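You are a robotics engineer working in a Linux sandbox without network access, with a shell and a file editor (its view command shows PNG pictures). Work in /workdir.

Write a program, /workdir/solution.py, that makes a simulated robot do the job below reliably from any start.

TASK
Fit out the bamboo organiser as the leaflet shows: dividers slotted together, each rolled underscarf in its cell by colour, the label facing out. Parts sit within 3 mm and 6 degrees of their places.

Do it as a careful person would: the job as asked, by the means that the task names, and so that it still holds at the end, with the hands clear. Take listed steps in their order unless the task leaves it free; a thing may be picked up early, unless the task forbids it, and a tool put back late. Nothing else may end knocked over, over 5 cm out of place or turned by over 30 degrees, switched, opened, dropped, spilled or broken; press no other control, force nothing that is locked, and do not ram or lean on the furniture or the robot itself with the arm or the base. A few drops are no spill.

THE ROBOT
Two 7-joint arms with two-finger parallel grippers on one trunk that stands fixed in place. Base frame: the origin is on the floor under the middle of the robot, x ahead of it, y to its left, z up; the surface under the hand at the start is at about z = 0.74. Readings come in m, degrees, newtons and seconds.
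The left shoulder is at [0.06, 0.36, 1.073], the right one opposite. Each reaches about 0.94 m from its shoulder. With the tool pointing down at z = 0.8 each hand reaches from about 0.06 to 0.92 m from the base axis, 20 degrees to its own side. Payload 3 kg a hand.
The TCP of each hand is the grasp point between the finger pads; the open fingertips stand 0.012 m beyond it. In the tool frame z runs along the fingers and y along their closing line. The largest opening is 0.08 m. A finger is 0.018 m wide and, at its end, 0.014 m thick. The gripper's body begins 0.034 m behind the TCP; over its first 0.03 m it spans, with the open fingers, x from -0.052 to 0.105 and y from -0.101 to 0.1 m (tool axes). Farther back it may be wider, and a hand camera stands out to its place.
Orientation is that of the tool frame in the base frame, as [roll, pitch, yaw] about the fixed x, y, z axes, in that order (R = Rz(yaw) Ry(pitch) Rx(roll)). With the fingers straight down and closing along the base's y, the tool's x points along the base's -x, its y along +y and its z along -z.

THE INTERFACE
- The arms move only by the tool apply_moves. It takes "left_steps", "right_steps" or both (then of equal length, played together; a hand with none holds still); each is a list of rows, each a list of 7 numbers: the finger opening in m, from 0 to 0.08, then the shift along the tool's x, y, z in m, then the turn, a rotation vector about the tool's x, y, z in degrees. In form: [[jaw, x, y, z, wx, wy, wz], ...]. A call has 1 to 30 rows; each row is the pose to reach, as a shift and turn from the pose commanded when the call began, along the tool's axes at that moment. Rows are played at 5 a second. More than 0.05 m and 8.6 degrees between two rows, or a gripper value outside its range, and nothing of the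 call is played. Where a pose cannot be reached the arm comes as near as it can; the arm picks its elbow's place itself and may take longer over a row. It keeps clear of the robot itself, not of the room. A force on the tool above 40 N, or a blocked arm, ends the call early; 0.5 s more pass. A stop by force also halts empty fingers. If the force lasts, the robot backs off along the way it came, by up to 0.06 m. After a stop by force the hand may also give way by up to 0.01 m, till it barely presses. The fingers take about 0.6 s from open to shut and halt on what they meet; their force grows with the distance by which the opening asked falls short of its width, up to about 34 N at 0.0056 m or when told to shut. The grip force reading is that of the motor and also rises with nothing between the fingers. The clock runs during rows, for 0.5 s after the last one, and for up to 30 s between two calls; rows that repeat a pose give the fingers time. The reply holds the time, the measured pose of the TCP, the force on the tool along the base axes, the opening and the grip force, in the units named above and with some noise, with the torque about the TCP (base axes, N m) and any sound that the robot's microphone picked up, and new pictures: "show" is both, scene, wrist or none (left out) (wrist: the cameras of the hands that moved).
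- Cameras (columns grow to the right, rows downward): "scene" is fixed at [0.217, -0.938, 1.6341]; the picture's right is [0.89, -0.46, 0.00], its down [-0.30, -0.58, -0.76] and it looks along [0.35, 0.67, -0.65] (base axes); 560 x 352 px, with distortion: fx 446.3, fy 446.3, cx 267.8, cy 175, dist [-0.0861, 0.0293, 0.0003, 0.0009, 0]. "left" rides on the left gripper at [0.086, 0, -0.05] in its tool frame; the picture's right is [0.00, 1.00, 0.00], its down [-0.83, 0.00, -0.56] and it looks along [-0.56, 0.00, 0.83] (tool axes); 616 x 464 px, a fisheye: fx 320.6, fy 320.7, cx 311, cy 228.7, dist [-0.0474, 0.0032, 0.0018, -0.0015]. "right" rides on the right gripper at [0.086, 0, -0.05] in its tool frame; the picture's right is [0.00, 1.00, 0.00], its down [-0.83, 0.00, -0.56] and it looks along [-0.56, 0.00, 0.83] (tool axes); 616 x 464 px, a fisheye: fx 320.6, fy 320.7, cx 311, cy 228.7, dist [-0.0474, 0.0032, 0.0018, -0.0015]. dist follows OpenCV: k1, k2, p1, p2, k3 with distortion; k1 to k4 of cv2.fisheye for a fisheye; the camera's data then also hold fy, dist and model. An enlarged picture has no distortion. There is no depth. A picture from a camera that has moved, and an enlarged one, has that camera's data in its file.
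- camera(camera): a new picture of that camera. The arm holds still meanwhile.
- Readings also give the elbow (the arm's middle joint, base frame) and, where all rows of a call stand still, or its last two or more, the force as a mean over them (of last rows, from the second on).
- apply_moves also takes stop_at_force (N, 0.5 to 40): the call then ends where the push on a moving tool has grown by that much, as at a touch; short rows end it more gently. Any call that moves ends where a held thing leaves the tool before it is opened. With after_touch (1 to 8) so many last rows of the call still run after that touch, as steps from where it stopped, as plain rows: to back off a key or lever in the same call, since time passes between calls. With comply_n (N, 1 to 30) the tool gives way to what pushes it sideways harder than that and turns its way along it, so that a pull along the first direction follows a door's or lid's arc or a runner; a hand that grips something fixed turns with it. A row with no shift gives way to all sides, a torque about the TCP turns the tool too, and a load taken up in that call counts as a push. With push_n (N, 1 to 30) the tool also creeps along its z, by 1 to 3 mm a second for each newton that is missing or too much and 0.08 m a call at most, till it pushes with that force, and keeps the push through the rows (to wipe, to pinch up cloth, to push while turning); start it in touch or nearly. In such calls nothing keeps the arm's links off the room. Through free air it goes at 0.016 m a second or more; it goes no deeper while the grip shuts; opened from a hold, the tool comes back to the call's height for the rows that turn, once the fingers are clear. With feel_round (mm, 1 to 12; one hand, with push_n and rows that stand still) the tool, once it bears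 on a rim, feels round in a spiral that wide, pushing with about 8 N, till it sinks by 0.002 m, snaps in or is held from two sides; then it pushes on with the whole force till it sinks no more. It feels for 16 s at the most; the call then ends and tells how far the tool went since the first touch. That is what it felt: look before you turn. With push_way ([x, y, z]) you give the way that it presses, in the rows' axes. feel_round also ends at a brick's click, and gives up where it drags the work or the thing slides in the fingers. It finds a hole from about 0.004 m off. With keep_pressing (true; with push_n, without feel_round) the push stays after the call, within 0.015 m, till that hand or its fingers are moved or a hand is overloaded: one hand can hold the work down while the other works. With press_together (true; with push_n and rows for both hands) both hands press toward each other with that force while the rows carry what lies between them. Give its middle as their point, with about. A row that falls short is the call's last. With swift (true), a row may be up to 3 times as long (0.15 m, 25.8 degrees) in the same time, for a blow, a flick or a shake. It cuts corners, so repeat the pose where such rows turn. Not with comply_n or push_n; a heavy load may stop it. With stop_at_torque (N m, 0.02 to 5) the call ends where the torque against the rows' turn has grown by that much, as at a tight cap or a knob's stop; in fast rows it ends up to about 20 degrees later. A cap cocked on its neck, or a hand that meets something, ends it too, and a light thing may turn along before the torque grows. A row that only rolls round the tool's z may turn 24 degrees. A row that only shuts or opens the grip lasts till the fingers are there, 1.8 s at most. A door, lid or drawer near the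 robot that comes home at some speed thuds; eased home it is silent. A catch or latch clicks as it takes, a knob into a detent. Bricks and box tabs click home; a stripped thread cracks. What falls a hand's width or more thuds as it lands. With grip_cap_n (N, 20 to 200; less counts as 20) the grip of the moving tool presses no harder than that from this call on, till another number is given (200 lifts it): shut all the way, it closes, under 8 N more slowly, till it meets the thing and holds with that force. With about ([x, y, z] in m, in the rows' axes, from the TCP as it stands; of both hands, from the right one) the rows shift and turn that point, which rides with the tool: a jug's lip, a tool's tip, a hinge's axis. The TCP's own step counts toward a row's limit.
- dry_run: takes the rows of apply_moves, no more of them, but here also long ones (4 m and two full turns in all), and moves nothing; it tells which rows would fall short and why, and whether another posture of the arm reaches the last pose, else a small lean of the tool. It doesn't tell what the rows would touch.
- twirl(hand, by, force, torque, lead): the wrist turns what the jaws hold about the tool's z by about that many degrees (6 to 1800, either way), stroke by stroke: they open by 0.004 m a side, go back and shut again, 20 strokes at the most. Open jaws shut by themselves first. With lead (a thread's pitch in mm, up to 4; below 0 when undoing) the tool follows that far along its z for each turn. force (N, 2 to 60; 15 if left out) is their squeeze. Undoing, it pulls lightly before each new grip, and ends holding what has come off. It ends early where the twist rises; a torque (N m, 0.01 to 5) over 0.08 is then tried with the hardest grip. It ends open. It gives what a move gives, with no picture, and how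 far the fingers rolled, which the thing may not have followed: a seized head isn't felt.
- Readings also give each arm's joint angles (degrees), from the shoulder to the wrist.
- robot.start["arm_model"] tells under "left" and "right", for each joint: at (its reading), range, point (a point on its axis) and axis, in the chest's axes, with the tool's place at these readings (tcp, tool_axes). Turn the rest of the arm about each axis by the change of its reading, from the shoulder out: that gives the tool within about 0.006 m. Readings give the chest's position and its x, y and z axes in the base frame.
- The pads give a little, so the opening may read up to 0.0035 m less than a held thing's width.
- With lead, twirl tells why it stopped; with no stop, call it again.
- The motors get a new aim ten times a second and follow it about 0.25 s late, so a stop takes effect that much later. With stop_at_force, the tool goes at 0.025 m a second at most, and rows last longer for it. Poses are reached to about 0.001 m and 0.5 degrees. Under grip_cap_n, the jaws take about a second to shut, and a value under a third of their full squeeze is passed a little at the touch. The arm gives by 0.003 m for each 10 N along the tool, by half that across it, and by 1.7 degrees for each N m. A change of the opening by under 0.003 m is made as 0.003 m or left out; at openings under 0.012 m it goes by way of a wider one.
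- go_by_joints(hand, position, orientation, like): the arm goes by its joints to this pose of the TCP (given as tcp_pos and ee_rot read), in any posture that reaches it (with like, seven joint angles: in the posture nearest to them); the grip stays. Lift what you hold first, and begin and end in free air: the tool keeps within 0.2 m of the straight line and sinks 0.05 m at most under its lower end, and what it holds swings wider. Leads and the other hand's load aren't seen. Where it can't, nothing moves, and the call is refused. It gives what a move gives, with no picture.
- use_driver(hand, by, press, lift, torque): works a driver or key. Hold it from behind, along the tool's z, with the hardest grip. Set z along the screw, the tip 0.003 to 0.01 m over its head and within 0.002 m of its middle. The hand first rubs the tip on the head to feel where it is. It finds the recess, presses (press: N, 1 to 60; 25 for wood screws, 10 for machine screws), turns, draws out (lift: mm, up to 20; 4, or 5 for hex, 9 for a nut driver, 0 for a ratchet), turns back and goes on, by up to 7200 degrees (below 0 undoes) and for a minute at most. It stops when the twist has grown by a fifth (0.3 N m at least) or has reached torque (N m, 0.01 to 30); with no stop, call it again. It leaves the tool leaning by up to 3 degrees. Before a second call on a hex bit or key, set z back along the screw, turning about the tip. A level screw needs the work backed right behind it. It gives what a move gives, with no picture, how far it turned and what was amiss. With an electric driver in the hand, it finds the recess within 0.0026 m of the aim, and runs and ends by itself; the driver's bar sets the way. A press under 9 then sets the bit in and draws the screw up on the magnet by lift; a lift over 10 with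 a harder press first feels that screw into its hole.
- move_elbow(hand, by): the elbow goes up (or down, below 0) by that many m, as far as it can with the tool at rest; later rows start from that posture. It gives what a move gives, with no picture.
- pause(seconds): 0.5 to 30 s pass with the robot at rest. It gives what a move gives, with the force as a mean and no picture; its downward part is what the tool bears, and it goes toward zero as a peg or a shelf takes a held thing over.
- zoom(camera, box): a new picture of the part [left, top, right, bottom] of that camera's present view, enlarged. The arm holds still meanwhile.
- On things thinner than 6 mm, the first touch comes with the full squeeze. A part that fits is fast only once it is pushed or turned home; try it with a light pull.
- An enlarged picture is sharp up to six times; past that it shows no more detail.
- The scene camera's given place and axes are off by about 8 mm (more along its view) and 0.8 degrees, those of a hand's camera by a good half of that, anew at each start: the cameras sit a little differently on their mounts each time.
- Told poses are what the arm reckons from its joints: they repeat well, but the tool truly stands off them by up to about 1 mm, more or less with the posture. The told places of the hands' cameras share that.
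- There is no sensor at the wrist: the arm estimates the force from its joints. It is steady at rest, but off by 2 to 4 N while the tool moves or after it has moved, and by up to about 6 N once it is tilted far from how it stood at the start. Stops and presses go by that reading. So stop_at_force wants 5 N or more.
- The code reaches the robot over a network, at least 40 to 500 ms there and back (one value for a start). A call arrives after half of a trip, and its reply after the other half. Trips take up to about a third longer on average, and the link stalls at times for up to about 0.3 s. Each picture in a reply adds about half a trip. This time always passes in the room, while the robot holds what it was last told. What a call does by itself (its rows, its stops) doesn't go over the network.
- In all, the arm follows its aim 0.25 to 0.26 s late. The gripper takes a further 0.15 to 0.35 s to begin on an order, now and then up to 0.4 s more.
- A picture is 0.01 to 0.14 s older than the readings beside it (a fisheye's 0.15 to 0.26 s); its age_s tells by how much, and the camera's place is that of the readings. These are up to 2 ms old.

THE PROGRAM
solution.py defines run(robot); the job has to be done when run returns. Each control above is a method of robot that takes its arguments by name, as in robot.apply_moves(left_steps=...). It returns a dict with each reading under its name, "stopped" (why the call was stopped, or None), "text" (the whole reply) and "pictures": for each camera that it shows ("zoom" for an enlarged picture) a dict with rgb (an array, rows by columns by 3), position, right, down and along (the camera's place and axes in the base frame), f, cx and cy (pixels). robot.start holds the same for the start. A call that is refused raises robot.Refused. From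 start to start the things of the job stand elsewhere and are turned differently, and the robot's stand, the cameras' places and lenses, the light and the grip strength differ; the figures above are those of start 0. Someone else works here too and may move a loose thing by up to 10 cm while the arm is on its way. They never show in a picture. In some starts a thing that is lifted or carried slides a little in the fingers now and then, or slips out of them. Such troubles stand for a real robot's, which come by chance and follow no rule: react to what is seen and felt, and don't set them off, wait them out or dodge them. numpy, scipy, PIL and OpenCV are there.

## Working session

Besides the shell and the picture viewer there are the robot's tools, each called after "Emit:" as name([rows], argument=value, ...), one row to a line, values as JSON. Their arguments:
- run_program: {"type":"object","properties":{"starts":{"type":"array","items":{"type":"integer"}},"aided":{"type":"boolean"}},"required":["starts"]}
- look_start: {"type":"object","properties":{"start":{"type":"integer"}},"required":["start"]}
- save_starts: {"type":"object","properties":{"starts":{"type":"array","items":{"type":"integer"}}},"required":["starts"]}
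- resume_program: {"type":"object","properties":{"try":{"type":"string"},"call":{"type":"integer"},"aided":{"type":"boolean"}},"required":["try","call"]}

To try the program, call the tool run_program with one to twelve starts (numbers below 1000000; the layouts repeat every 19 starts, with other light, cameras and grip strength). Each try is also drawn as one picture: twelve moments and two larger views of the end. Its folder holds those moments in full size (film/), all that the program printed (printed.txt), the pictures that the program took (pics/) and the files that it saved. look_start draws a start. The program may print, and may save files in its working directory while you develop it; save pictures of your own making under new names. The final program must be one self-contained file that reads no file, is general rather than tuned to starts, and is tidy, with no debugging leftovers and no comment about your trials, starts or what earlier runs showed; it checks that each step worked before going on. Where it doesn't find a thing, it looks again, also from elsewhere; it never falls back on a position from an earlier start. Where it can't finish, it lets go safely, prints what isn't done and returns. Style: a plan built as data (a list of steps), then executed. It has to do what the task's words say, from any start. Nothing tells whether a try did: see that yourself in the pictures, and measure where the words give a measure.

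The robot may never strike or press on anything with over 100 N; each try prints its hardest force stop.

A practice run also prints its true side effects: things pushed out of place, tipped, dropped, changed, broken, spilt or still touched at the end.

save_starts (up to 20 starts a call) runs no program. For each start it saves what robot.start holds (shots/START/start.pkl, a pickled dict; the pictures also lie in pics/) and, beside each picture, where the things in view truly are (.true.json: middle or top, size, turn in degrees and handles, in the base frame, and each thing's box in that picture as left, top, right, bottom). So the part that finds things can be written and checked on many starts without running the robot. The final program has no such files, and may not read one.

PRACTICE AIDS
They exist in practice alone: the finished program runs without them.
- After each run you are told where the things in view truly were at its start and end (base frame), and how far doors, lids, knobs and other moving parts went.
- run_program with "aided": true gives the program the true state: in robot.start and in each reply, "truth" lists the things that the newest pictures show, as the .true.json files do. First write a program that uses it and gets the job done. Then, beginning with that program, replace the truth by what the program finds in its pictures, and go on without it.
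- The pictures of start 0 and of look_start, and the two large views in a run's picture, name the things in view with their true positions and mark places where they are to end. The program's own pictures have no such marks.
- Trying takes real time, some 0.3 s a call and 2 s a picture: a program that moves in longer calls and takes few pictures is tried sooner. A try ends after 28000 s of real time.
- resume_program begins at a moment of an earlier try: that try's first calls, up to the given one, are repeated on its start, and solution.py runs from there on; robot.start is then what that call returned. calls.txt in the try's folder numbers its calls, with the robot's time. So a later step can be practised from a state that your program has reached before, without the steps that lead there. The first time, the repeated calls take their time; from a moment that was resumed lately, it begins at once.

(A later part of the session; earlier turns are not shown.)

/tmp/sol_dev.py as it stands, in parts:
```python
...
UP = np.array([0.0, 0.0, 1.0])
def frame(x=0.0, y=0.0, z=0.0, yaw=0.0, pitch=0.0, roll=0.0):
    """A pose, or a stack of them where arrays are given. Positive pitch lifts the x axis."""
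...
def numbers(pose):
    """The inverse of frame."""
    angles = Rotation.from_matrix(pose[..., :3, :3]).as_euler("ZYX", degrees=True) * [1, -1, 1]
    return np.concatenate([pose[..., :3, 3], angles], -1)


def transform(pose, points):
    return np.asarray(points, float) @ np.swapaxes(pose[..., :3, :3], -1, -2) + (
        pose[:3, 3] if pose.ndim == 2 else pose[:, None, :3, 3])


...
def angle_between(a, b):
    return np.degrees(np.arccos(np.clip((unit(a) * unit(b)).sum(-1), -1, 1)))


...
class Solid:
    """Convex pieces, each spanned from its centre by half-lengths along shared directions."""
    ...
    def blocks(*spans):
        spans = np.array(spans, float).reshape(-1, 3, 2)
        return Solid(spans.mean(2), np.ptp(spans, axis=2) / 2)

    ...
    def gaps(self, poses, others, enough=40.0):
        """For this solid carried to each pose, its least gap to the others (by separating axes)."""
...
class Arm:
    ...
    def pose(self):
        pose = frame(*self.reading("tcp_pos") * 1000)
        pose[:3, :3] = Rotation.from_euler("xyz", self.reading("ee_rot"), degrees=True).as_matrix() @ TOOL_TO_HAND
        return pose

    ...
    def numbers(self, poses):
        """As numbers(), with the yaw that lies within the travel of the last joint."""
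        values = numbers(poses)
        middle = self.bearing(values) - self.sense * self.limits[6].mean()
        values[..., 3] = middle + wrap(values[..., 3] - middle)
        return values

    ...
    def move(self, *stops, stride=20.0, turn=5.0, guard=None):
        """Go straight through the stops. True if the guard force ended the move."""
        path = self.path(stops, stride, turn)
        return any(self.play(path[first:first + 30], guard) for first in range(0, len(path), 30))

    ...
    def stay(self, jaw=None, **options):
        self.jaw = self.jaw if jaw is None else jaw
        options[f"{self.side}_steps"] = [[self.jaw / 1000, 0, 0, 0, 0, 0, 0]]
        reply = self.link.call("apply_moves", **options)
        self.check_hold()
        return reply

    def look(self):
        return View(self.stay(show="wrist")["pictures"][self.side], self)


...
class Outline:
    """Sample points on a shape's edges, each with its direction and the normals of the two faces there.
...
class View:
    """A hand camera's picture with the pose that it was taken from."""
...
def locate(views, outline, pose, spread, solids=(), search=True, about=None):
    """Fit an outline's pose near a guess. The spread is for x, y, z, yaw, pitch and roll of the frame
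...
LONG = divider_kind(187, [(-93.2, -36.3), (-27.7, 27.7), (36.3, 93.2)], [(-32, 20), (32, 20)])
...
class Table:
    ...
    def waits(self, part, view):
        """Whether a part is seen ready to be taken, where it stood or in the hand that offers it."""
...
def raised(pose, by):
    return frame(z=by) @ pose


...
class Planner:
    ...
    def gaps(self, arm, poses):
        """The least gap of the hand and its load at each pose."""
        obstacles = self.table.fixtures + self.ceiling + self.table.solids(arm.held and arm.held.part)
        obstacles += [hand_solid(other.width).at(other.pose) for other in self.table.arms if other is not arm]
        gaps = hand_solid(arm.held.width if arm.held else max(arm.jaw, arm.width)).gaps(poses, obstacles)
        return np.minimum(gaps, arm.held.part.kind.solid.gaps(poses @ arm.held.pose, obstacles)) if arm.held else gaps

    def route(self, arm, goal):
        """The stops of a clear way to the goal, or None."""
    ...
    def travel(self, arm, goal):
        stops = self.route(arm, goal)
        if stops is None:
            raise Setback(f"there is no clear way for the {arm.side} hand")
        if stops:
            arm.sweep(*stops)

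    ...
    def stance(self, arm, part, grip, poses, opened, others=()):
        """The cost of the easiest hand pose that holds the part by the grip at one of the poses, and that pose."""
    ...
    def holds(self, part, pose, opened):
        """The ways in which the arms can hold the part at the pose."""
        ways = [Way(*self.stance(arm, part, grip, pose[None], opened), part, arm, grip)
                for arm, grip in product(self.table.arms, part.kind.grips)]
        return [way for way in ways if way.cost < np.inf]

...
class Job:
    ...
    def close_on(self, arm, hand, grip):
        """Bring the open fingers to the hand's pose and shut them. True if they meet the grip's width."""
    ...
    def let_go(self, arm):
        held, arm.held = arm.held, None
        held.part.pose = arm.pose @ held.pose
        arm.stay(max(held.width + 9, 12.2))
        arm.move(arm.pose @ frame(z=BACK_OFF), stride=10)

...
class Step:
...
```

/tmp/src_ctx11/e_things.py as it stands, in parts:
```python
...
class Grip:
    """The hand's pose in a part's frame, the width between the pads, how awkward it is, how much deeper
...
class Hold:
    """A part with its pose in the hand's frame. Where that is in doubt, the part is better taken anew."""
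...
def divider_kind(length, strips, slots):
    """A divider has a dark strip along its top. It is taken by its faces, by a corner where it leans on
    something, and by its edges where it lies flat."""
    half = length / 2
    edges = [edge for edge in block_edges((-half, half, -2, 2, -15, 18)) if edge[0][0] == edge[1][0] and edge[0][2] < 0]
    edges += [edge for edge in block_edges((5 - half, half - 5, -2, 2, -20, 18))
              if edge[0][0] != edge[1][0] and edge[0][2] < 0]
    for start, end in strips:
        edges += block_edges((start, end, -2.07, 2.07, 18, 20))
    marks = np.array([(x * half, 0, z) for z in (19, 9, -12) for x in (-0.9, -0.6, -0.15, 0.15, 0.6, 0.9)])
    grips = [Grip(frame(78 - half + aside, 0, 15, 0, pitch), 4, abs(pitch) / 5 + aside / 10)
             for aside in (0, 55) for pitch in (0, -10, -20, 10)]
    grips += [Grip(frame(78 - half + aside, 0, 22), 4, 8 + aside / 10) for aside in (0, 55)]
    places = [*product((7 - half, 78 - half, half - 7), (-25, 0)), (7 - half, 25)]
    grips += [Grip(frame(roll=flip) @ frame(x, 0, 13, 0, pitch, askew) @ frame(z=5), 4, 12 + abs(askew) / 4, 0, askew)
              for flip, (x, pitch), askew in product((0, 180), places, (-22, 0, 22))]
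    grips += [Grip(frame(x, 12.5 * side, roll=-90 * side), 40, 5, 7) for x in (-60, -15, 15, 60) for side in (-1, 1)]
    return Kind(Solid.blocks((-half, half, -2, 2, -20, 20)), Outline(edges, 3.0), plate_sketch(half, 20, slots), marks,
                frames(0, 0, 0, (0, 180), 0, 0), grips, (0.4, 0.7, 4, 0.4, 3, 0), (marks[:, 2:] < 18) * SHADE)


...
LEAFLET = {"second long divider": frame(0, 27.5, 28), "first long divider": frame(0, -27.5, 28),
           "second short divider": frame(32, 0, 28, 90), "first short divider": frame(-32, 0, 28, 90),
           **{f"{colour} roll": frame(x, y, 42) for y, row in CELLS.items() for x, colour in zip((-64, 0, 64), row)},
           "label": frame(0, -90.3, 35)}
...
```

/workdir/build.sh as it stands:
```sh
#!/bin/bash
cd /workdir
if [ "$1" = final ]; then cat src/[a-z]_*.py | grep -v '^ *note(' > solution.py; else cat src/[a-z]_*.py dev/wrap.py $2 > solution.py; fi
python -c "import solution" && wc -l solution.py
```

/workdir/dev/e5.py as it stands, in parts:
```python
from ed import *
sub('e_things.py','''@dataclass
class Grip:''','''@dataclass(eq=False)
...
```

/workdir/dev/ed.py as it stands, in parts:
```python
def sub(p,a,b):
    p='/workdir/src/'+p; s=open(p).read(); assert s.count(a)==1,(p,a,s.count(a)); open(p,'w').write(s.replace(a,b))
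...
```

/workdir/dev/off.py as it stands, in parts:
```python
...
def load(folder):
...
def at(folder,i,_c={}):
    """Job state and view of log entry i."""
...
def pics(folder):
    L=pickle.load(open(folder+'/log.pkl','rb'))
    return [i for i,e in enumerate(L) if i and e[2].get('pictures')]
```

```bash
cd /workdir/dev; cat > f156.py <<'E'
from off import *
import json
f='/workdir/runs/048_start156'
P=pics(f)
ref={}
for i in P:
    job,v=at(f,i)
    if i>32: ref.setdefault(v.arm.side,(inv(v.hand)@v.told,v.arm.mount))
job,_=at(f,33)
class FA:
    def __init__(s,side,pose,width): s.side,s.pose,s.width,s.mount,s.tint=side,pose,width,ref[side][1],np.zeros(3)
def view(name,width):
    d=json.load(open(f'/workdir/runs/047_start156/pics/{name}.json')); d['rgb']=np.array(Image.open(f'/workdir/runs/047_start156/pics/{name}.png').convert('RGB'))
    side=name.split('_')[1]; C=frame(*np.array(d['position'])*1000); u,_,w=np.linalg.svd(np.array([d['right'],d['down'],d['along']]).T); C[:3,:3]=u@w
    v=View(d,FA(side,C@inv(ref[side][0]),width)); v.rgb=d['rgb']; return v
if __name__=='__main__':
  cross=Outline([e for e in LONG.outline.edges if e[0][0]==e[1][0]],3.0)
  for name in('043_left','157_left','205_left'):
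    v=view(name,20); g=v.hand@frame(z=-50)@frame(15.5,0,-15)
    print(name,numbers(g))
    for dx in range(-12,13,3):
        p,r=locate([v],LONG.outline,g@frame(dx),(1,1,.3,1,0,0),about=g)
        q,r2=locate([v],cross,p,(.7,0,0,0,0,0),about=p)
        print('  ',dx,numbers(inv(g)@p),'%.2f'%r.support,'cross %.2f %d'%(r2.support,r2.count),numbers(inv(g)@q)[0].round(1))
    p,r=locate([v],LONG.outline,g,(2.5,2.5,.3,1,0,0)); print('  as program',numbers(inv(g)@p),r.support)
E
python f156.py
```

```text
043_left [644.8  393.98 765.29 -22.24   0.11  -0.07]
   -12 [-11.98   1.11   0.    -0.11  -0.    -0.  ] 0.77 cross 0.37 30 -12.0
   -9 [-9.05  1.11  0.   -0.12 -0.    0.  ] 0.77 cross 0.36 30 -9.1
   -6 [-5.99  1.1   0.01 -0.12 -0.    0.  ] 0.64 cross 0.13 61 -6.0
   -3 [-2.98  1.08  0.   -0.12 -0.    0.  ] 0.66 cross 0.12 61 -3.0
   0 [ 0.45  1.1   0.02 -0.16 -0.   -0.  ] 0.91 cross 0.81 61 0.5
   3 [ 3.33  1.08  0.01 -0.14 -0.    0.  ] 0.79 cross 0.51 61 3.4
   6 [ 5.91  1.06  0.   -0.11 -0.   -0.  ] 0.78 cross 0.50 61 5.9
   9 [ 8.97  1.07  0.01 -0.14 -0.    0.  ] 0.79 cross 0.58 61 9.0
   12 [11.78  1.05  0.   -0.13 -0.    0.  ] 0.71 cross 0.37 61 11.7
  as program [ 0.48  1.11  0.02 -0.16 -0.   -0.  ] 0.9136040210723877
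157_left [440.82 160.86 760.54  -0.21   0.36   0.17]
   -12 [-12.12  -0.16  -0.04   0.16  -0.    -0.  ] 0.82 cross 0.41 58 -12.2
   -9 [-8.79 -0.15 -0.    0.16 -0.   -0.  ] 0.84 cross 0.46 58 -8.7
   -6 [-5.43 -0.14 -0.01  0.16 -0.   -0.  ] 0.92 cross 0.73 61 -5.4
   -3 [-3.85 -0.13 -0.05  0.16 -0.   -0.  ] 0.86 cross 0.53 61 -4.8
   0 [ 0.03 -0.12 -0.02  0.16 -0.    0.  ] 0.82 cross 0.48 61 0.1
   3 [ 2.31 -0.12 -0.07  0.16 -0.   -0.  ] 0.82 cross 0.51 61 2.2
   6 [ 6.01 -0.11 -0.01  0.17 -0.   -0.  ] 0.79 cross 0.43 61 6.0
   9 [ 9.06 -0.11 -0.01  0.17 -0.   -0.  ] 0.78 cross 0.43 61 9.1
   12 [12.06 -0.1  -0.01  0.18 -0.   -0.  ] 0.78 cross 0.44 61 12.1
  as program [-0.98 -0.12 -0.02  0.16 -0.    0.  ] 0.841644823551178
205_left [440.97 160.29 761.53   0.09   0.18   0.22]
   -12 [-12.32   0.22  -0.03   0.2   -0.     0.  ] 0.82 cross 0.43 52 -12.4
   -9 [-8.9   0.23  0.01  0.2  -0.    0.  ] 0.83 cross 0.44 58 -8.9
   -6 [-4.88  0.25 -0.03  0.2  -0.    0.  ] 0.92 cross 0.77 61 -4.8
   -3 [-4.69  0.24 -0.02  0.2  -0.    0.  ] 0.93 cross 0.77 61 -4.8
   0 [-0.14  0.26 -0.02  0.2  -0.    0.  ] 0.84 cross 0.57 61 -0.2
   3 [ 2.39  0.27 -0.06  0.2  -0.    0.  ] 0.83 cross 0.54 61 2.3
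   6 [ 6.08  0.28 -0.    0.2  -0.    0.  ] 0.79 cross 0.44 61 6.1
   9 [ 8.8   0.29 -0.    0.21 -0.    0.  ] 0.78 cross 0.43 61 8.7
   12 [11.9   0.3  -0.    0.21 -0.    0.  ] 0.76 cross 0.40 61 11.9
  as program [-0.47  0.26 -0.01  0.2  -0.    0.  ] 0.834161639213562
```

```bash
cd /workdir/dev; python - <<'E'
from ed import *
sub('e_things.py','''    grips = [Grip(frame(78 - half + aside, 0, 15, 0, pitch), 4, abs(pitch) / 5 + aside / 10)
             for aside in (0, 55) for pitch in (0, -10, -20, 10)]
    grips += [Grip(frame(78 - half + aside, 0, 22), 4, 8 + aside / 10) for aside in (0, 55)]
    places = [*product((7 - half, 78 - half, half - 7), (-25, 0)), (7 - half, 25)]
''','''    grips = [Grip(frame(x, 0, 15, 0, pitch), 4, abs(pitch) / 5 + x / 10)
             for x, pitch in product((0, 55), (0, -10, -20, 10))]
    grips += [Grip(frame(x, 0, 22), 4, 8 + x / 10) for x in (0, 55)]
    places = [*product((7 - half, 0, half - 7), (-25, 0)), (7 - half, 25)]
''')
sub('e_things.py','''    """A divider has a dark strip along its top. It is taken by its faces, by a corner where it leans on
    something, and by its edges where it lies flat."""''','''    """A divider has a dark strip along its top. It is taken by its faces, best over its middle where it hangs
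    level, by a corner where it leans on something, and by its edges where it lies flat."""''')
E
cat > exp8.py <<'E'

# ---- experiment: holds with known slides and swings
def experiment(job):
    T=job.table; arm=job.use(job.left); rnd=np.random.default_rng(int(abs(T.box.pose[0,3])*1000)); out=[]
    for name in ('second long divider','first long divider','second short divider','first short divider'):
        part=T.parts[name]; done=0
        for k in range(60):
            if done==6: break
            gx=rnd.choice([0,0,0,55]); dz=rnd.choice([0,4,8,12]) if done else 0
            th=rnd.uniform(-1,1)*(3+2.3*dz)*(rnd.random()<.7) if done else 0; dx=rnd.uniform(-1,1)*dz/3
            base=inv(frame(gx,0,15)); true=frame(0,0,-9)@frame(pitch=th)@frame(0,0,9)@frame(dx,0,-dz)@base
            grip=Grip(inv(true),4)
            cam=Solid.blocks((-105,-25,-18,18,36,92),(-27,27,-102,102,34,110))
            if cam.gaps(grip.pose[None],[part.kind.solid])[0]<3: continue
            arm.jaw=20
            cost,hand=job.planner.stance(arm,part,grip,part.pose[None],APPROACH)
            if cost==np.inf: continue
            job.planner.travel(arm,hand@frame(z=BACK_OFF)); before=part.pose
            T.waits(part,arm.look()); hand=part.pose@inv(before)@hand
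            if not job.close_on(arm,hand,grip): print('miss',name,dz,th); arm.stay(20); arm.move(hand@frame(z=50)); continue
            true=inv(arm.pose)@part.pose@(inv(part.pose)@hand@true); true[1,3]=0
            arm.held=Hold(part,true,4); at=arm.pose
            arm.move(raised(at,87),stride=12); arm.look(); out.append((len(ROBOT[0].log)-1,name,base,true))
            if done%2:
                goal=raised(T.box.pose@LEAFLET[name],84)
                c,h=job.planner.stance(arm,part,arm.held.grip,goal[None],RELEASE)
                if c<np.inf and job.planner.route(arm,h) is not None:
                    job.planner.travel(arm,h); arm.look(); out.append((len(ROBOT[0].log)-1,name,base,true)); job.planner.travel(arm,raised(at,87))
            arm.move(raised(at,20),stride=12); arm.move(raised(at,-0.5),stride=3,guard=8); job.let_go(arm); done+=1
            pickle.dump(out,open('holds.pkl','wb'))
PLAN[1:]=[Step('exp',experiment,(),1)]
E
cd ..; ./build.sh dev dev/exp8.py
```

```text
1795 solution.py
```

Emit:
run_program(starts=[156,140,145,149,152], aided=true)

```text
start 156: the program ran to its end; ended at 180 s after 92 calls; force stops 0; side effects: none; picture: runs/051_start156/film.png
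truly, at the start (base frame, m): bamboo organiser middle [0.707, 0.126, 0.765], turned -76.0 degrees; long divider middle [0.661, 0.429, 0.765], turned -22.0 degrees; short divider middle [0.632, 0.359, 0.765], turned -22.0 degrees; long divider middle [0.647, 0.394, 0.765], turned -22.0 degrees; short divider middle [0.618, 0.324, 0.765], turned -22.0 degrees; label card middle [0.603, 0.289, 0.768], turned -22.0 degrees; rolled underscarf middle [0.631, -0.13, 0.774], turned -92.0 degrees; rolled underscarf middle [0.825, -0.272, 0.774], turned 155.0 degrees; rolled underscarf middle [0.466, -0.021, 0.774], turned 97.0 degrees; rolled underscarf middle [0.787, -0.064, 0.774], turned -155.0 degrees; rolled underscarf middle [0.638, -0.295, 0.774], turned -114.0 degrees; rolled underscarf middle [0.63, -0.045, 0.774], turned -132.0 degrees; rolled underscarf middle [0.5, -0.141, 0.774], turned 128.0 degrees; rolled underscarf middle [0.722, -0.252, 0.774], turned 85.0 degrees; rolled underscarf middle [0.78, -0.137, 0.774], turned 91.0 degrees; divider rack middle [0.632, 0.359, 0.748], turned -112.0 degrees
truly, at the end (base frame, m): bamboo organiser middle [0.707, 0.126, 0.765], turned -76.0 degrees; long divider middle [0.661, 0.429, 0.765], turned -22.0 degrees; short divider middle [0.632, 0.359, 0.765], turned -22.0 degrees; long divider middle [0.647, 0.394, 0.765], turned -22.0 degrees; short divider middle [0.618, 0.324, 0.765], turned -22.0 degrees; label card middle [0.603, 0.289, 0.768], turned -22.0 degrees; rolled underscarf middle [0.631, -0.13, 0.774], turned -92.0 degrees; rolled underscarf middle [0.825, -0.272, 0.774], turned 155.0 degrees; rolled underscarf middle [0.466, -0.021, 0.774], turned 97.0 degrees; rolled underscarf middle [0.787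, -0.064, 0.774], turned -155.0 degrees; rolled underscarf middle [0.638, -0.295, 0.774], turned -114.0 degrees; rolled underscarf middle [0.63, -0.045, 0.774], turned -132.0 degrees; rolled underscarf middle [0.5, -0.141, 0.774], turned 128.0 degrees; rolled underscarf middle [0.722, -0.252, 0.774], turned 85.0 degrees; rolled underscarf middle [0.78, -0.137, 0.774], turned 91.0 degrees
#81 miss second long divider 12 21.677946431657148
#90 exp: the second long divider is no longer between the fingers
#92 Not done: exp
#92 cpu 11 real 86

start 140: the program ran to its end; ended at 110 s after 52 calls; force stops 0; side effects: none; picture: runs/051_start140/film.png
truly, at the start (base frame, m): bamboo organiser middle [0.613, 0.15, 0.765], turned 81.0 degrees; long divider middle [0.503, 0.502, 0.765], turned -8.0 degrees; short divider middle [0.492, 0.426, 0.765], turned -8.0 degrees; long divider middle [0.498, 0.464, 0.765], turned -8.0 degrees; short divider middle [0.487, 0.389, 0.765], turned -8.0 degrees; label card middle [0.482, 0.351, 0.768], turned -8.0 degrees; rolled underscarf middle [0.584, -0.163, 0.774], turned 72.0 degrees; rolled underscarf middle [0.722, -0.26, 0.774], turned 3.0 degrees; rolled underscarf middle [0.44, -0.004, 0.774], turned -169.0 degrees; rolled underscarf middle [0.786, -0.036, 0.774], turned -118.0 degrees; rolled underscarf middle [0.505, -0.22, 0.774], turned -113.0 degrees; rolled underscarf middle [0.631, -0.069, 0.774], turned 176.0 degrees; rolled underscarf middle [0.462, -0.127, 0.774], turned -90.0 degrees; rolled underscarf middle [0.604, -0.276, 0.774], turned 176.0 degrees; rolled underscarf middle [0.769, -0.149, 0.774], turned -136.0 degrees; divider rack middle [0.492, 0.426, 0.748], turned -98.0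 degrees
truly, at the end (base frame, m): bamboo organiser middle [0.613, 0.15, 0.765], turned 81.0 degrees; long divider middle [0.503, 0.502, 0.765], turned -8.0 degrees; short divider middle [0.492, 0.426, 0.765], turned -8.0 degrees; long divider middle [0.557, 0.214, 0.784], turned -50.0 degrees; short divider middle [0.487, 0.389, 0.765], turned -8.0 degrees; label card middle [0.482, 0.351, 0.768], turned -8.0 degrees; rolled underscarf middle [0.584, -0.163, 0.774], turned 72.0 degrees; rolled underscarf middle [0.722, -0.26, 0.774], turned 3.0 degrees; rolled underscarf middle [0.44, -0.004, 0.774], turned -169.0 degrees; rolled underscarf middle [0.786, -0.036, 0.774], turned -118.0 degrees; rolled underscarf middle [0.505, -0.22, 0.774], turned -113.0 degrees; rolled underscarf middle [0.631, -0.069, 0.774], turned 176.0 degrees; rolled underscarf middle [0.462, -0.127, 0.774], turned -90.0 degrees; rolled underscarf middle [0.604, -0.276, 0.774], turned 176.0 degrees; rolled underscarf middle [0.769, -0.149, 0.774], turned -136.0 degrees; short arm middle [0.524, -0.359, 0.754], turned 0.0 degrees
#50 exp: the second long divider is no longer between the fingers
#52 Not done: exp
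#52 cpu 10 real 57

start 145: the program ran to its end; ended at 1578 s after 839 calls; force stops 0; side effects: none; picture: runs/051_start145/film.png
truly, at the start (base frame, m): bamboo organiser middle [0.659, 0.074, 0.765], turned 170.0 degrees; long divider middle [0.609, 0.387, 0.765], turned 14.0 degrees; short divider middle [0.628, 0.313, 0.765], turned 14.0 degrees; long divider middle [0.618, 0.35, 0.765], turned 14.0 degrees; short divider middle [0.637, 0.276, 0.765], turned 14.0 degrees; label card middle [0.646, 0.239, 0.768], turned 14.0 degrees; rolled underscarf middle [0.587, -0.239, 0.774], turned 83.0 degrees; rolled underscarf middle [0.878, -0.209, 0.774], turned 0.0 degrees; rolled underscarf middle [0.567, -0.111, 0.774], turned 80.0 degrees; rolled underscarf middle [0.78, -0.098, 0.774], turned -161.0 degrees; rolled underscarf middle [0.47, -0.331, 0.774], turned 27.0 degrees; rolled underscarf middle [0.658, -0.149, 0.774], turned -35.0 degrees; rolled underscarf middle [0.384, -0.141, 0.774], turned 177.0 degrees; rolled underscarf middle [0.681, -0.334, 0.774], turned 29.0 degrees; rolled underscarf middle [0.663, -0.251, 0.774], turned 96.0 degrees; divider rack middle [0.628, 0.313, 0.748], turned -76.0 degrees
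truly, at the end (base frame, m): bamboo organiser middle [0.659, 0.074, 0.765], turned 170.0 degrees; long divider middle [0.612, 0.37, 0.761], turned 14.0 degrees; short divider middle [0.628, 0.313, 0.765], turned 14.0 degrees; long divider middle [0.62, 0.349, 0.765], turned 14.0 degrees; short divider middle [0.636, 0.276, 0.765], turned 13.0 degrees; label card middle [0.646, 0.24, 0.768], turned 14.0 degrees; rolled underscarf middle [0.587, -0.239, 0.774], turned 83.0 degrees; rolled underscarf middle [0.878, -0.209, 0.774], turned 0.0 degrees; rolled underscarf middle [0.567, -0.111, 0.774], turned 80.0 degrees; rolled underscarf middle [0.78, -0.098, 0.774], turned -161.0 degrees; rolled underscarf middle [0.47, -0.331, 0.774], turned 27.0 degrees; rolled underscarf middle [0.658, -0.149, 0.774], turned -35.0 degrees; rolled underscarf middle [0.384, -0.141, 0.774], turned 177.0 degrees; rolled underscarf middle [0.681, -0.334, 0.774], turned 29.0 degrees; rolled underscarf middle [0.663, -0.251, 0.774], turned 96.0 degrees; divider rack middle [0.628, 0.313, 0.748], turned -76.0 degrees
 8 -13.165367873035848
#445 miss first long divider 12 -14.10321090828367
#461 miss first long divider 12 -0.0
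#467 miss first long divider 12 3.0290704042849046
#473 miss first long divider 12 -18.15320790286153
#479 miss first long divider 12 13.34121750464159
#485 miss first long divider 0 2.128401608835003
#491 miss first long divider 12 9.063379744882614
#497 miss first long divider 12 8.896423347868845
#503 miss first long divider 0 -0.0
#509 miss first long divider 8 0.0
#515 miss first long divider 0 -0.23401251799193856
#521 miss first long divider 12 24.999274493801078
#527 miss first long divider 0 -0.2974055976536485
#533 miss first long divider 4 11.766454735916989
#539 miss first long divider 0 0.17532591846526735
#545 miss first long divider 0 0.9671320208801648
#551 miss first long divider 8 0.0
#557 miss first long divider 12 -8.380270868620165
#563 miss first long divider 12 -10.646442574745832
#569 miss first long divider 8 8.539051049460387
#575 miss first long divider 0 0.0
#581 miss first long divider 8 9.73945444772019
#587 miss first long divider 4 10.984737364753805
#593 miss first long divider 4 3.6107233213052092
#599 miss first long divider 12 6.603336242519357
#605 miss first long divider 0 -1.3872258012617449
#611 miss first long divider 4 0.4342691967248315
#617 miss first long divider 8 0.0
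#623 miss first long divider 8 0.0
#629 miss first long divider 4 -1.359956659364317
#635 miss first long divider 8 0.0
#641 miss first long divider 4 -9.363756245328362
#647 miss first long divider 0 0.6302367341692516
#653 miss first long divider 8 -17.291857997269123
#659 miss first long divider 0 2.5388711154501062
#665 miss first long divider 8 5.767583220918957
#671 miss first long divider 8 15.682007730909842
#677 miss first long divider 12 15.411220741109426
#683 miss first long divider 4 0.0
#689 miss first long divider 0 1.6832183926192361
#695 miss first long divider 4 -0.0
#701 miss first long divider 12 18.351252772665752
#707 miss first long divider 8 -0.0
#713 miss first long divider 0 -1.3365378982590104
#719 miss first long divider 0 1.113163115345538
#725 miss first long divider 12 0.0
#731 miss first long divider 12 -17.94423909394082
#737 miss first long divider 8 8.251693193189695
#743 miss first long divider 4 -4.480620842202149
#749 miss first long divider 8 -0.0
#755 miss first long divider 12 -0.0
#761 miss first long divider 4 9.168191258076169
#839 All parts are seen to sit in their places.
#839 cpu 16 real 547

start 149: the program ran to its end; ended at 394 s after 189 calls; force stops 0; side effects: none; picture: runs/051_start149/film.png
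truly, at the start (base frame, m): bamboo organiser middle [0.686, 0.165, 0.765], turned 25.0 degrees; long divider middle [0.727, 0.513, 0.765], turned -18.0 degrees; short divider middle [0.704, 0.44, 0.765], turned -18.0 degrees; long divider middle [0.716, 0.477, 0.765], turned -18.0 degrees; short divider middle [0.692, 0.404, 0.765], turned -18.0 degrees; label card middle [0.681, 0.368, 0.768], turned -18.0 degrees; rolled underscarf middle [0.771, -0.114, 0.774], turned 76.0 degrees; rolled underscarf middle [0.851, -0.227, 0.774], turned 129.0 degrees; rolled underscarf middle [0.623, -0.054, 0.774], turned -71.0 degrees; rolled underscarf middle [0.855, -0.06, 0.774], turned 142.0 degrees; rolled underscarf middle [0.575, -0.226, 0.774], turned -152.0 degrees; rolled underscarf middle [0.864, 0.046, 0.774], turned 92.0 degrees; rolled underscarf middle [0.496, -0.031, 0.774], turned -126.0 degrees; rolled underscarf middle [0.684, -0.135, 0.774], turned 108.0 degrees; rolled underscarf middle [0.756, -0.033, 0.774], turned -94.0 degrees; short arm middle [0.624, -0.315, 0.754], turned 0.0 degrees
truly, at the end (base frame, m): bamboo organiser middle [0.686, 0.165, 0.765], turned 25.0 degrees; long divider middle [0.735, 0.51, 0.765], turned -18.0 degrees; short divider middle [0.704, 0.44, 0.765], turned -18.0 degrees; long divider middle [0.716, 0.476, 0.765], turned -18.0 degrees; short divider middle [0.692, 0.404, 0.765], turned -18.0 degrees; label card middle [0.681, 0.368, 0.768], turned -18.0 degrees; rolled underscarf middle [0.771, -0.114, 0.774], turned 76.0 degrees; rolled underscarf middle [0.851, -0.227, 0.774], turned 129.0 degrees; rolled underscarf middle [0.623, -0.054, 0.774], turned -71.0 degrees; rolled underscarf middle [0.855, -0.06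, 0.774], turned 142.0 degrees; rolled underscarf middle [0.575, -0.226, 0.774], turned -152.0 degrees; rolled underscarf middle [0.864, 0.046, 0.774], turned 92.0 degrees; rolled underscarf middle [0.496, -0.031, 0.774], turned -126.0 degrees; rolled underscarf middle [0.684, -0.135, 0.774], turned 108.0 degrees; rolled underscarf middle [0.756, -0.033, 0.774], turned -94.0 degrees
#82 miss second long divider 8 0.0
#88 miss second long divider 8 18.382381220189046
#94 miss second long divider 8 2.7544395651445863
#100 miss second long divider 8 0.0
#106 miss second long divider 12 -0.0
#122 miss second long divider 12 0.0
#128 miss second long divider 8 -20.547871983657966
#180 miss first long divider 8 -12.183035303217368
#187 exp: the first long divider is no longer between the fingers
#189 Not done: exp
#189 cpu 13 real 166

start 152: the program ran to its end; ended at 2131 s after 1232 calls; force stops 0; side effects: none; picture: runs/051_start152/film.png
truly, at the start (base frame, m): bamboo organiser middle [0.65, 0.07, 0.765], turned 163.0 degrees; long divider middle [0.574, 0.407, 0.765], turned -3.0 degrees; short divider middle [0.57, 0.331, 0.765], turned -3.0 degrees; long divider middle [0.572, 0.369, 0.765], turned -3.0 degrees; short divider middle [0.568, 0.294, 0.765], turned -3.0 degrees; label card middle [0.566, 0.256, 0.768], turned -3.0 degrees; rolled underscarf middle [0.617, -0.222, 0.774], turned 69.0 degrees; rolled underscarf middle [0.884, -0.285, 0.774], turned -144.0 degrees; rolled underscarf middle [0.457, -0.083, 0.774], turned -155.0 degrees; rolled underscarf middle [0.754, -0.134, 0.774], turned -22.0 degrees; rolled underscarf middle [0.39, -0.292, 0.774], turned 158.0 degrees; rolled underscarf middle [0.663, -0.109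, 0.774], turned -28.0 degrees; rolled underscarf middle [0.427, -0.163, 0.774], turned -180.0 degrees; rolled underscarf middle [0.577, -0.298, 0.774], turned 164.0 degrees; rolled underscarf middle [0.574, -0.147, 0.774], turned 79.0 degrees; short arm middle [0.524, -0.415, 0.754], turned 0.0 degrees
truly, at the end (base frame, m): bamboo organiser middle [0.65, 0.07, 0.765], turned 163.0 degrees; long divider middle [0.573, 0.389, 0.761], turned -3.0 degrees; short divider middle [0.568, 0.313, 0.761], turned -3.0 degrees; long divider middle [0.574, 0.367, 0.765], turned -3.0 degrees; short divider middle [0.567, 0.291, 0.765], turned -3.0 degrees; label card middle [0.566, 0.254, 0.768], turned -3.0 degrees; rolled underscarf middle [0.617, -0.222, 0.774], turned 69.0 degrees; rolled underscarf middle [0.884, -0.285, 0.774], turned -144.0 degrees; rolled underscarf middle [0.457, -0.083, 0.774], turned -155.0 degrees; rolled underscarf middle [0.754, -0.134, 0.774], turned -22.0 degrees; rolled underscarf middle [0.39, -0.292, 0.774], turned 158.0 degrees; rolled underscarf middle [0.663, -0.109, 0.774], turned -28.0 degrees; rolled underscarf middle [0.427, -0.163, 0.774], turned -180.0 degrees; rolled underscarf middle [0.577, -0.298, 0.774], turned 164.0 degrees; rolled underscarf middle [0.574, -0.147, 0.774], turned 79.0 degrees; divider rack middle [0.57, 0.33, 0.748], turned -93.0 degrees
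hort divider 12 26.471541350854995
#936 miss first short divider 8 -0.0
#942 miss first short divider 12 -0.0
#948 miss first short divider 0 -1.2958158776989175
#954 miss first short divider 8 11.162155787816209
#960 miss first short divider 4 6.401792841241265
#966 miss first short divider 12 3.1415885888552006
#972 miss first short divider 8 9.20430361645104
#978 miss first short divider 12 29.66482559412558
#984 miss first short divider 12 -2.3890296784926996
#990 miss first short divider 0 1.8148125661574226
#996 miss first short divider 12 2.891840974507113
#1002 miss first short divider 8 -19.623031279936487
#1008 miss first short divider 0 -2.836588387592662
#1014 miss first short divider 8 12.110702986815284
#1020 miss first short divider 4 1.3459438019161645
#1026 miss first short divider 0 -0.0
#1032 miss first short divider 0 0.43182814320237695
#1038 miss first short divider 8 3.932546158387705
#1044 miss first short divider 12 -0.0
#1050 miss first short divider 0 -0.0
#1056 miss first short divider 0 1.64501786073458
#1062 miss first short divider 12 -7.5385515285749305
#1068 miss first short divider 8 15.596989658203759
#1074 miss first short divider 0 -0.0
#1080 miss first short divider 4 -0.0
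#1086 miss first short divider 12 -22.39952736238934
#1092 miss first short divider 12 -11.824972464731736
#1098 miss first short divider 4 9.858788786156918
#1104 miss first short divider 0 0.0
#1110 miss first short divider 12 16.698167729161256
#1116 miss first short divider 0 2.6099795323462516
#1122 miss first short divider 4 -11.382389615892897
#1128 miss first short divider 4 -8.092164474803893
#1134 miss first short divider 12 23.923748362313987
#1140 miss first short divider 8 13.031889489540115
#1146 miss first short divider 8 -7.948674435030584
#1152 miss first short divider 4 0.0
#1158 miss first short divider 0 1.7101086684248787
#1164 miss first short divider 8 3.98681528170449
#1170 miss first short divider 8 -0.0
#1176 miss first short divider 4 -0.0
#1182 miss first short divider 12 30.34546622533373
#1188 miss first short divider 8 -2.740616781018322
#1194 miss first short divider 0 -0.0
#1200 miss first short divider 4 0.0
#1206 miss first short divider 0 1.5975287191037917
#1212 miss first short divider 8 20.844238555888534
#1218 miss first short divider 4 7.81867678768085
#1224 miss first short divider 4 -8.3386806158208
#1230 miss first short divider 12 -0.0
#1232 All parts are seen to sit in their places.
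#1232 cpu 19 real 786
```

```bash
cd /workdir/dev; cat > holdset.py <<'E'
# dataset of in-hand divider views: (tag, view, kind, believed, true centre in hand, true pitch or |tilt|)
from off import *
import f156
def word(n): return 'long' if 'long' in n else 'short divider'
def slim(v):
    a=f156.FA(v.arm.side,v.hand,v.arm.width); a.mount=v.arm.mount; v.arm=a; v.log=None; v.truth=None; v.masked=None; return v
D=[]
for f in sorted(glob.glob('/workdir/runs/051_start*')):
    for i,name,base,true in pickle.load(open(f+'/holds.pkl','rb')):
        job,v=at(f,i); P=v.hand@true
        t=min([t for t in v.truth if word(name) in t['name']],key=lambda t:norm(np.array(t['centre'])*1000-P[:3,3]))
        c=transform(inv(v.hand),np.array(t['centre'])*1000)
        print(f[-3:],i,name,'base',base[0,3],'meant',numbers(true)[[0,2,4]].round(1),'true',c.round(1),'tilt meant %.0f true %s'%(angle_between(P[:3,2],UP),t['tilt']),'w %.1f'%v.arm.width)
E
python holdset.py
```

```text
140 36 second long divider base 0.0 meant [ -0.4 -15.6  -0. ] true [ -0.6  -0.3 -15.2] tilt meant 0 true 0 w 3.6
145 38 second long divider base 0.0 meant [  0.2 -15.3  -0. ] true [ -0.2   0.5 -15.5] tilt meant 0 true 0 w 3.2
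145 48 second long divider base -55.0 meant [-54.8 -14.9   0.1] true [-53.6   0.4 -26.2] tilt meant 0 true 0 w 2.8
145 50 second long divider base -55.0 meant [-54.8 -14.9   0.1] true [-53.8   0.7 -26.8] tilt meant 0 true 0 w 2.8
145 61 second long divider base 0.0 meant [  0.  -15.4   0.1] true [ -0.8   1.1 -27.2] tilt meant 0 true 0 w 2.8
145 71 second long divider base 0.0 meant [ -3.  -19.   -4.4] true [ -4.5   0.4 -30.6] tilt meant 0 true 1 w 2.8
145 73 second long divider base 0.0 meant [ -3.  -19.   -4.4] true [ -3.8   0.3 -30.6] tilt meant 0 true 1 w 2.8
145 84 second long divider base -55.0 meant [-55.5 -12.2  -2.7] true [-55.8   0.5 -23.4] tilt meant 0 true 0 w 3.0
145 418 first long divider base 0.0 meant [ -0.2 -15.2  -0.2] true [  0.3   0.5 -15.2] tilt meant 0 true 0 w 3.2
145 428 first long divider base 0.0 meant [ -6.1 -22.2 -17.4] true [ -5.4   0.5 -23. ] tilt meant 0 true 0 w 3.0
145 430 first long divider base 0.0 meant [ -6.1 -22.2 -17.4] true [ -5.6   0.  -22.5] tilt meant 0 true 0 w 3.0
145 453 first long divider base 0.0 meant [  0.2 -18.4   6.5] true [  2.    1.5 -31. ] tilt meant 0 true 2 w 2.8
145 769 second short divider base 0.0 meant [ -0.1 -15.2   0.1] true [  0.9   0.  -14.9] tilt meant 0 true 0 w 3.2
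145 779 second short divider base 0.0 meant [ -6.1 -21.7 -21.5] true [ -3.7  -0.5 -22.4] tilt meant 0 true 0 w 3.2
145 784 second short divider base 0.0 meant [ -6.1 -21.7 -21.5] true [ -5.3   0.6 -22.9] tilt meant 0 true 0 w 3.2
145 798 second short divider base 0.0 meant [  0.1 -19.3   8.2] true [  1.    0.6 -19.4] tilt meant 0 true 0 w 3.2
145 808 second short divider base 0.0 meant [  4.7 -22.4  16.2] true [  5.4   0.7 -22.2] tilt meant 0 true 0 w 3.2
145 810 second short divider base 0.0 meant [  4.7 -22.4  16.2] true [  4.8   0.5 -22.7] tilt meant 0 true 0 w 3.2
145 821 second short divider base 0.0 meant [  0.1 -14.8   1.3] true [  0.9   0.5 -14.9] tilt meant 0 true 0 w 3.2
145 831 second short divider base 0.0 meant [ -3.4 -26.4  -0.1] true [ -3.2   0.2 -27.7] tilt meant 0 true 0 w 2.8
145 834 second short divider base 0.0 meant [ -3.4 -26.4  -0.1] true [ -4.1   0.1 -27.8] tilt meant 0 true 0 w 2.8
149 38 second long divider base -55.0 meant [-55.  -15.5   0. ] true [-55.6  -0.3 -15.5] tilt meant 0 true 0 w 3.2
149 48 second long divider base -55.0 meant [-55.  -25.9  -0.7] true [-55.5   0.9 -25.2] tilt meant 0 true 0 w 2.9
149 50 second long divider base -55.0 meant [-55.  -25.9  -0.7] true [-53.8   0.3 -30.2] tilt meant 0 true 4 w 2.9
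149 61 second long divider base 0.0 meant [  0.2 -22.7   0.4] true [ -0.4   1.1 -24.8] tilt meant 0 true 1 w 3.2
149 71 second long divider base 0.0 meant [ -1.2 -18.9  -0.1] true [ -1.4   0.7 -20.8] tilt meant 0 true 0 w 3.2
149 73 second long divider base 0.0 meant [ -1.2 -18.9  -0.1] true [ -2.2   0.1 -21.2] tilt meant 0 true 0 w 3.2
149 114 second long divider base 0.0 meant [ -0.3 -14.1  -2.6] true [  6.6   0.8 -28.9] tilt meant 0 true 0 w 2.9
149 136 second long divider base 0.0 meant [ -0.3 -15.5  -0.2] true [  6.4   0.5 -30.4] tilt meant 0 true 1 w 2.9
149 138 second long divider base 0.0 meant [ -0.3 -15.5  -0.2] true [  6.6   0.1 -30. ] tilt meant 0 true 2 w 2.9
149 149 first long divider base -55.0 meant [-55.4 -15.3  -0.2] true [-55.5   0.2 -14.8] tilt meant 0 true 0 w 3.2
149 159 first long divider base 0.0 meant [  8.6 -24.4  28.4] true [  8.1   0.8 -25. ] tilt meant 0 true 0 w 3.2
149 161 first long divider base 0.0 meant [  8.6 -24.4  28.4] true [  6.9  -0.2 -25.1] tilt meant 0 true 0 w 3.2
149 172 first long divider base 0.0 meant [  2.  -23.1  17.7] true [  1.7  -0.1 -23.5] tilt meant 0 true 1 w 3.2
152 39 second long divider base 0.0 meant [ -0.9 -15.2  -0. ] true [ -0.9  -0.3 -14.8] tilt meant 0 true 0 w 3.4
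152 49 second long divider base -55.0 meant [-55.3 -19.4   0.9] true [-54.7   0.2 -19.8] tilt meant 0 true 0 w 3.4
152 51 second long divider base -55.0 meant [-55.3 -19.4   0.9] true [-55.    0.2 -19.4] tilt meant 0 true 0 w 3.4
152 62 second long divider base -55.0 meant [-55.2 -14.9  -0.2] true [-55.   -0.1 -15.3] tilt meant 0 true 0 w 3.4
152 72 second long divider base 0.0 meant [ -0.8 -19.4   5.6] true [ -1.   -0.1 -22.1] tilt meant 0 true 0 w 3.4
152 74 second long divider base 0.0 meant [ -0.8 -19.4   5.6] true [ -0.4  -0.1 -21.4] tilt meant 0 true 1 w 3.4
152 85 second long divider base 0.0 meant [ -1.6 -18.5   2.1] true [ -1.7   0.4 -20.9] tilt meant 0 true 0 w 3.4
152 97 second long divider base 0.0 meant [ -5.3 -25.8 -22.8] true [ -5.2   0.1 -28.2] tilt meant 0 true 0 w 3.2
152 99 second long divider base 0.0 meant [ -5.3 -25.8 -22.8] true [ -5.1  -0.5 -28.3] tilt meant 0 true 1 w 3.2
152 110 first long divider base 0.0 meant [ -0.4 -14.7  -0.1] true [ -0.5  -0.5 -29.3] tilt meant 0 true 1 w 2.9
152 156 first long divider base -55.0 meant [-55.  -15.9   0.8] true [-54.5   0.3 -30.7] tilt meant 0 true 2 w 3.0
152 158 first long divider base -55.0 meant [-55.  -15.9   0.8] true [-53.9   0.2 -30.2] tilt meant 0 true 2 w 3.0
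152 199 first long divider base -55.0 meant [-55.4 -12.6  -2.6] true [-58.    0.4 -27.2] tilt meant 0 true 1 w 2.9
152 215 first long divider base 0.0 meant [ -1.  -15.6  -1. ] true [ -3.6   0.3 -29.8] tilt meant 0 true 0 w 2.9
152 217 first long divider base 0.0 meant [ -1.  -15.6  -1. ] true [ -3.6  -0.6 -29.7] tilt meant 0 true 0 w 2.9
152 486 second short divider base 0.0 meant [ -0.6 -15.3  -0.2] true [ -0.6  -0.5 -14.9] tilt meant 0 true 0 w 3.4
152 496 second short divider base 0.0 meant [ -0.4 -15.   -1.5] true [  0.2   0.1 -26.7] tilt meant 0 true 0 w 2.9
152 498 second short divider base 0.0 meant [ -0.4 -15.   -1.5] true [  0.1  -0.2 -26.3] tilt meant 0 true 0 w 2.9
152 510 second short divider base -55.0 meant [-55.9 -15.4   0.1] true [-55.4   0.1 -26.6] tilt meant 0 true 0 w 3.0
152 856 first short divider base -55.0 meant [-55.8 -14.7  -0.2] true [-56.    0.1 -15.2] tilt meant 0 true 0 w 3.4
152 866 first short divider base -55.0 meant [-55.3 -13.6  -1.4] true [-55.6  -0.2 -13.4] tilt meant 0 true 0 w 3.4
152 868 first short divider base -55.0 meant [-55.3 -13.6  -1.4] true [-55.6  -0.4 -13.7] tilt meant 0 true 0 w 3.4
152 879 first short divider base 0.0 meant [ -4.  -22.1 -20.5] true [ -2.7  -0.2 -23.1] tilt meant 0 true 0 w 3.4
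152 890 first short divider base 0.0 meant [  0.2 -14.6   2.2] true [  0.5  -0.3 -14.3] tilt meant 0 true 1 w 3.5
152 893 first short divider base 0.0 meant [  0.2 -14.6   2.2] true [  0.1  -0.2 -14.4] tilt meant 0 true 1 w 3.5
152 904 first short divider base -55.0 meant [-55.9 -10.   -8.7] true [-55.3  -0.3 -10.3] tilt meant 0 true 0 w 3.4
156 37 second long divider base 0.0 meant [  0.1 -14.3   0.2] true [  1.4  -0.1 -14.6] tilt meant 0 true 0 w 3.4
156 47 second long divider base -55.0 meant [-55.1 -24.6   5.7] true [-53.9   0.5 -24.3] tilt meant 0 true 0 w 3.1
156 49 second long divider base -55.0 meant [-55.1 -24.6   5.7] true [-54.3   0.4 -24.7] tilt meant 0 true 0 w 3.1
156 60 second long divider base -55.0 meant [-54.3 -25.    6.2] true [-54.4  -0.3 -25.8] tilt meant 0 true 0 w 3.1
156 70 second long divider base 0.0 meant [ -0.  -14.9   1.7] true [  0.2   0.1 -27. ] tilt meant 0 true 1 w 2.7
156 72 second long divider base 0.0 meant [ -0.  -14.9   1.7] true [ -0.8   0.  -27.5] tilt meant 0 true 1 w 2.7
```

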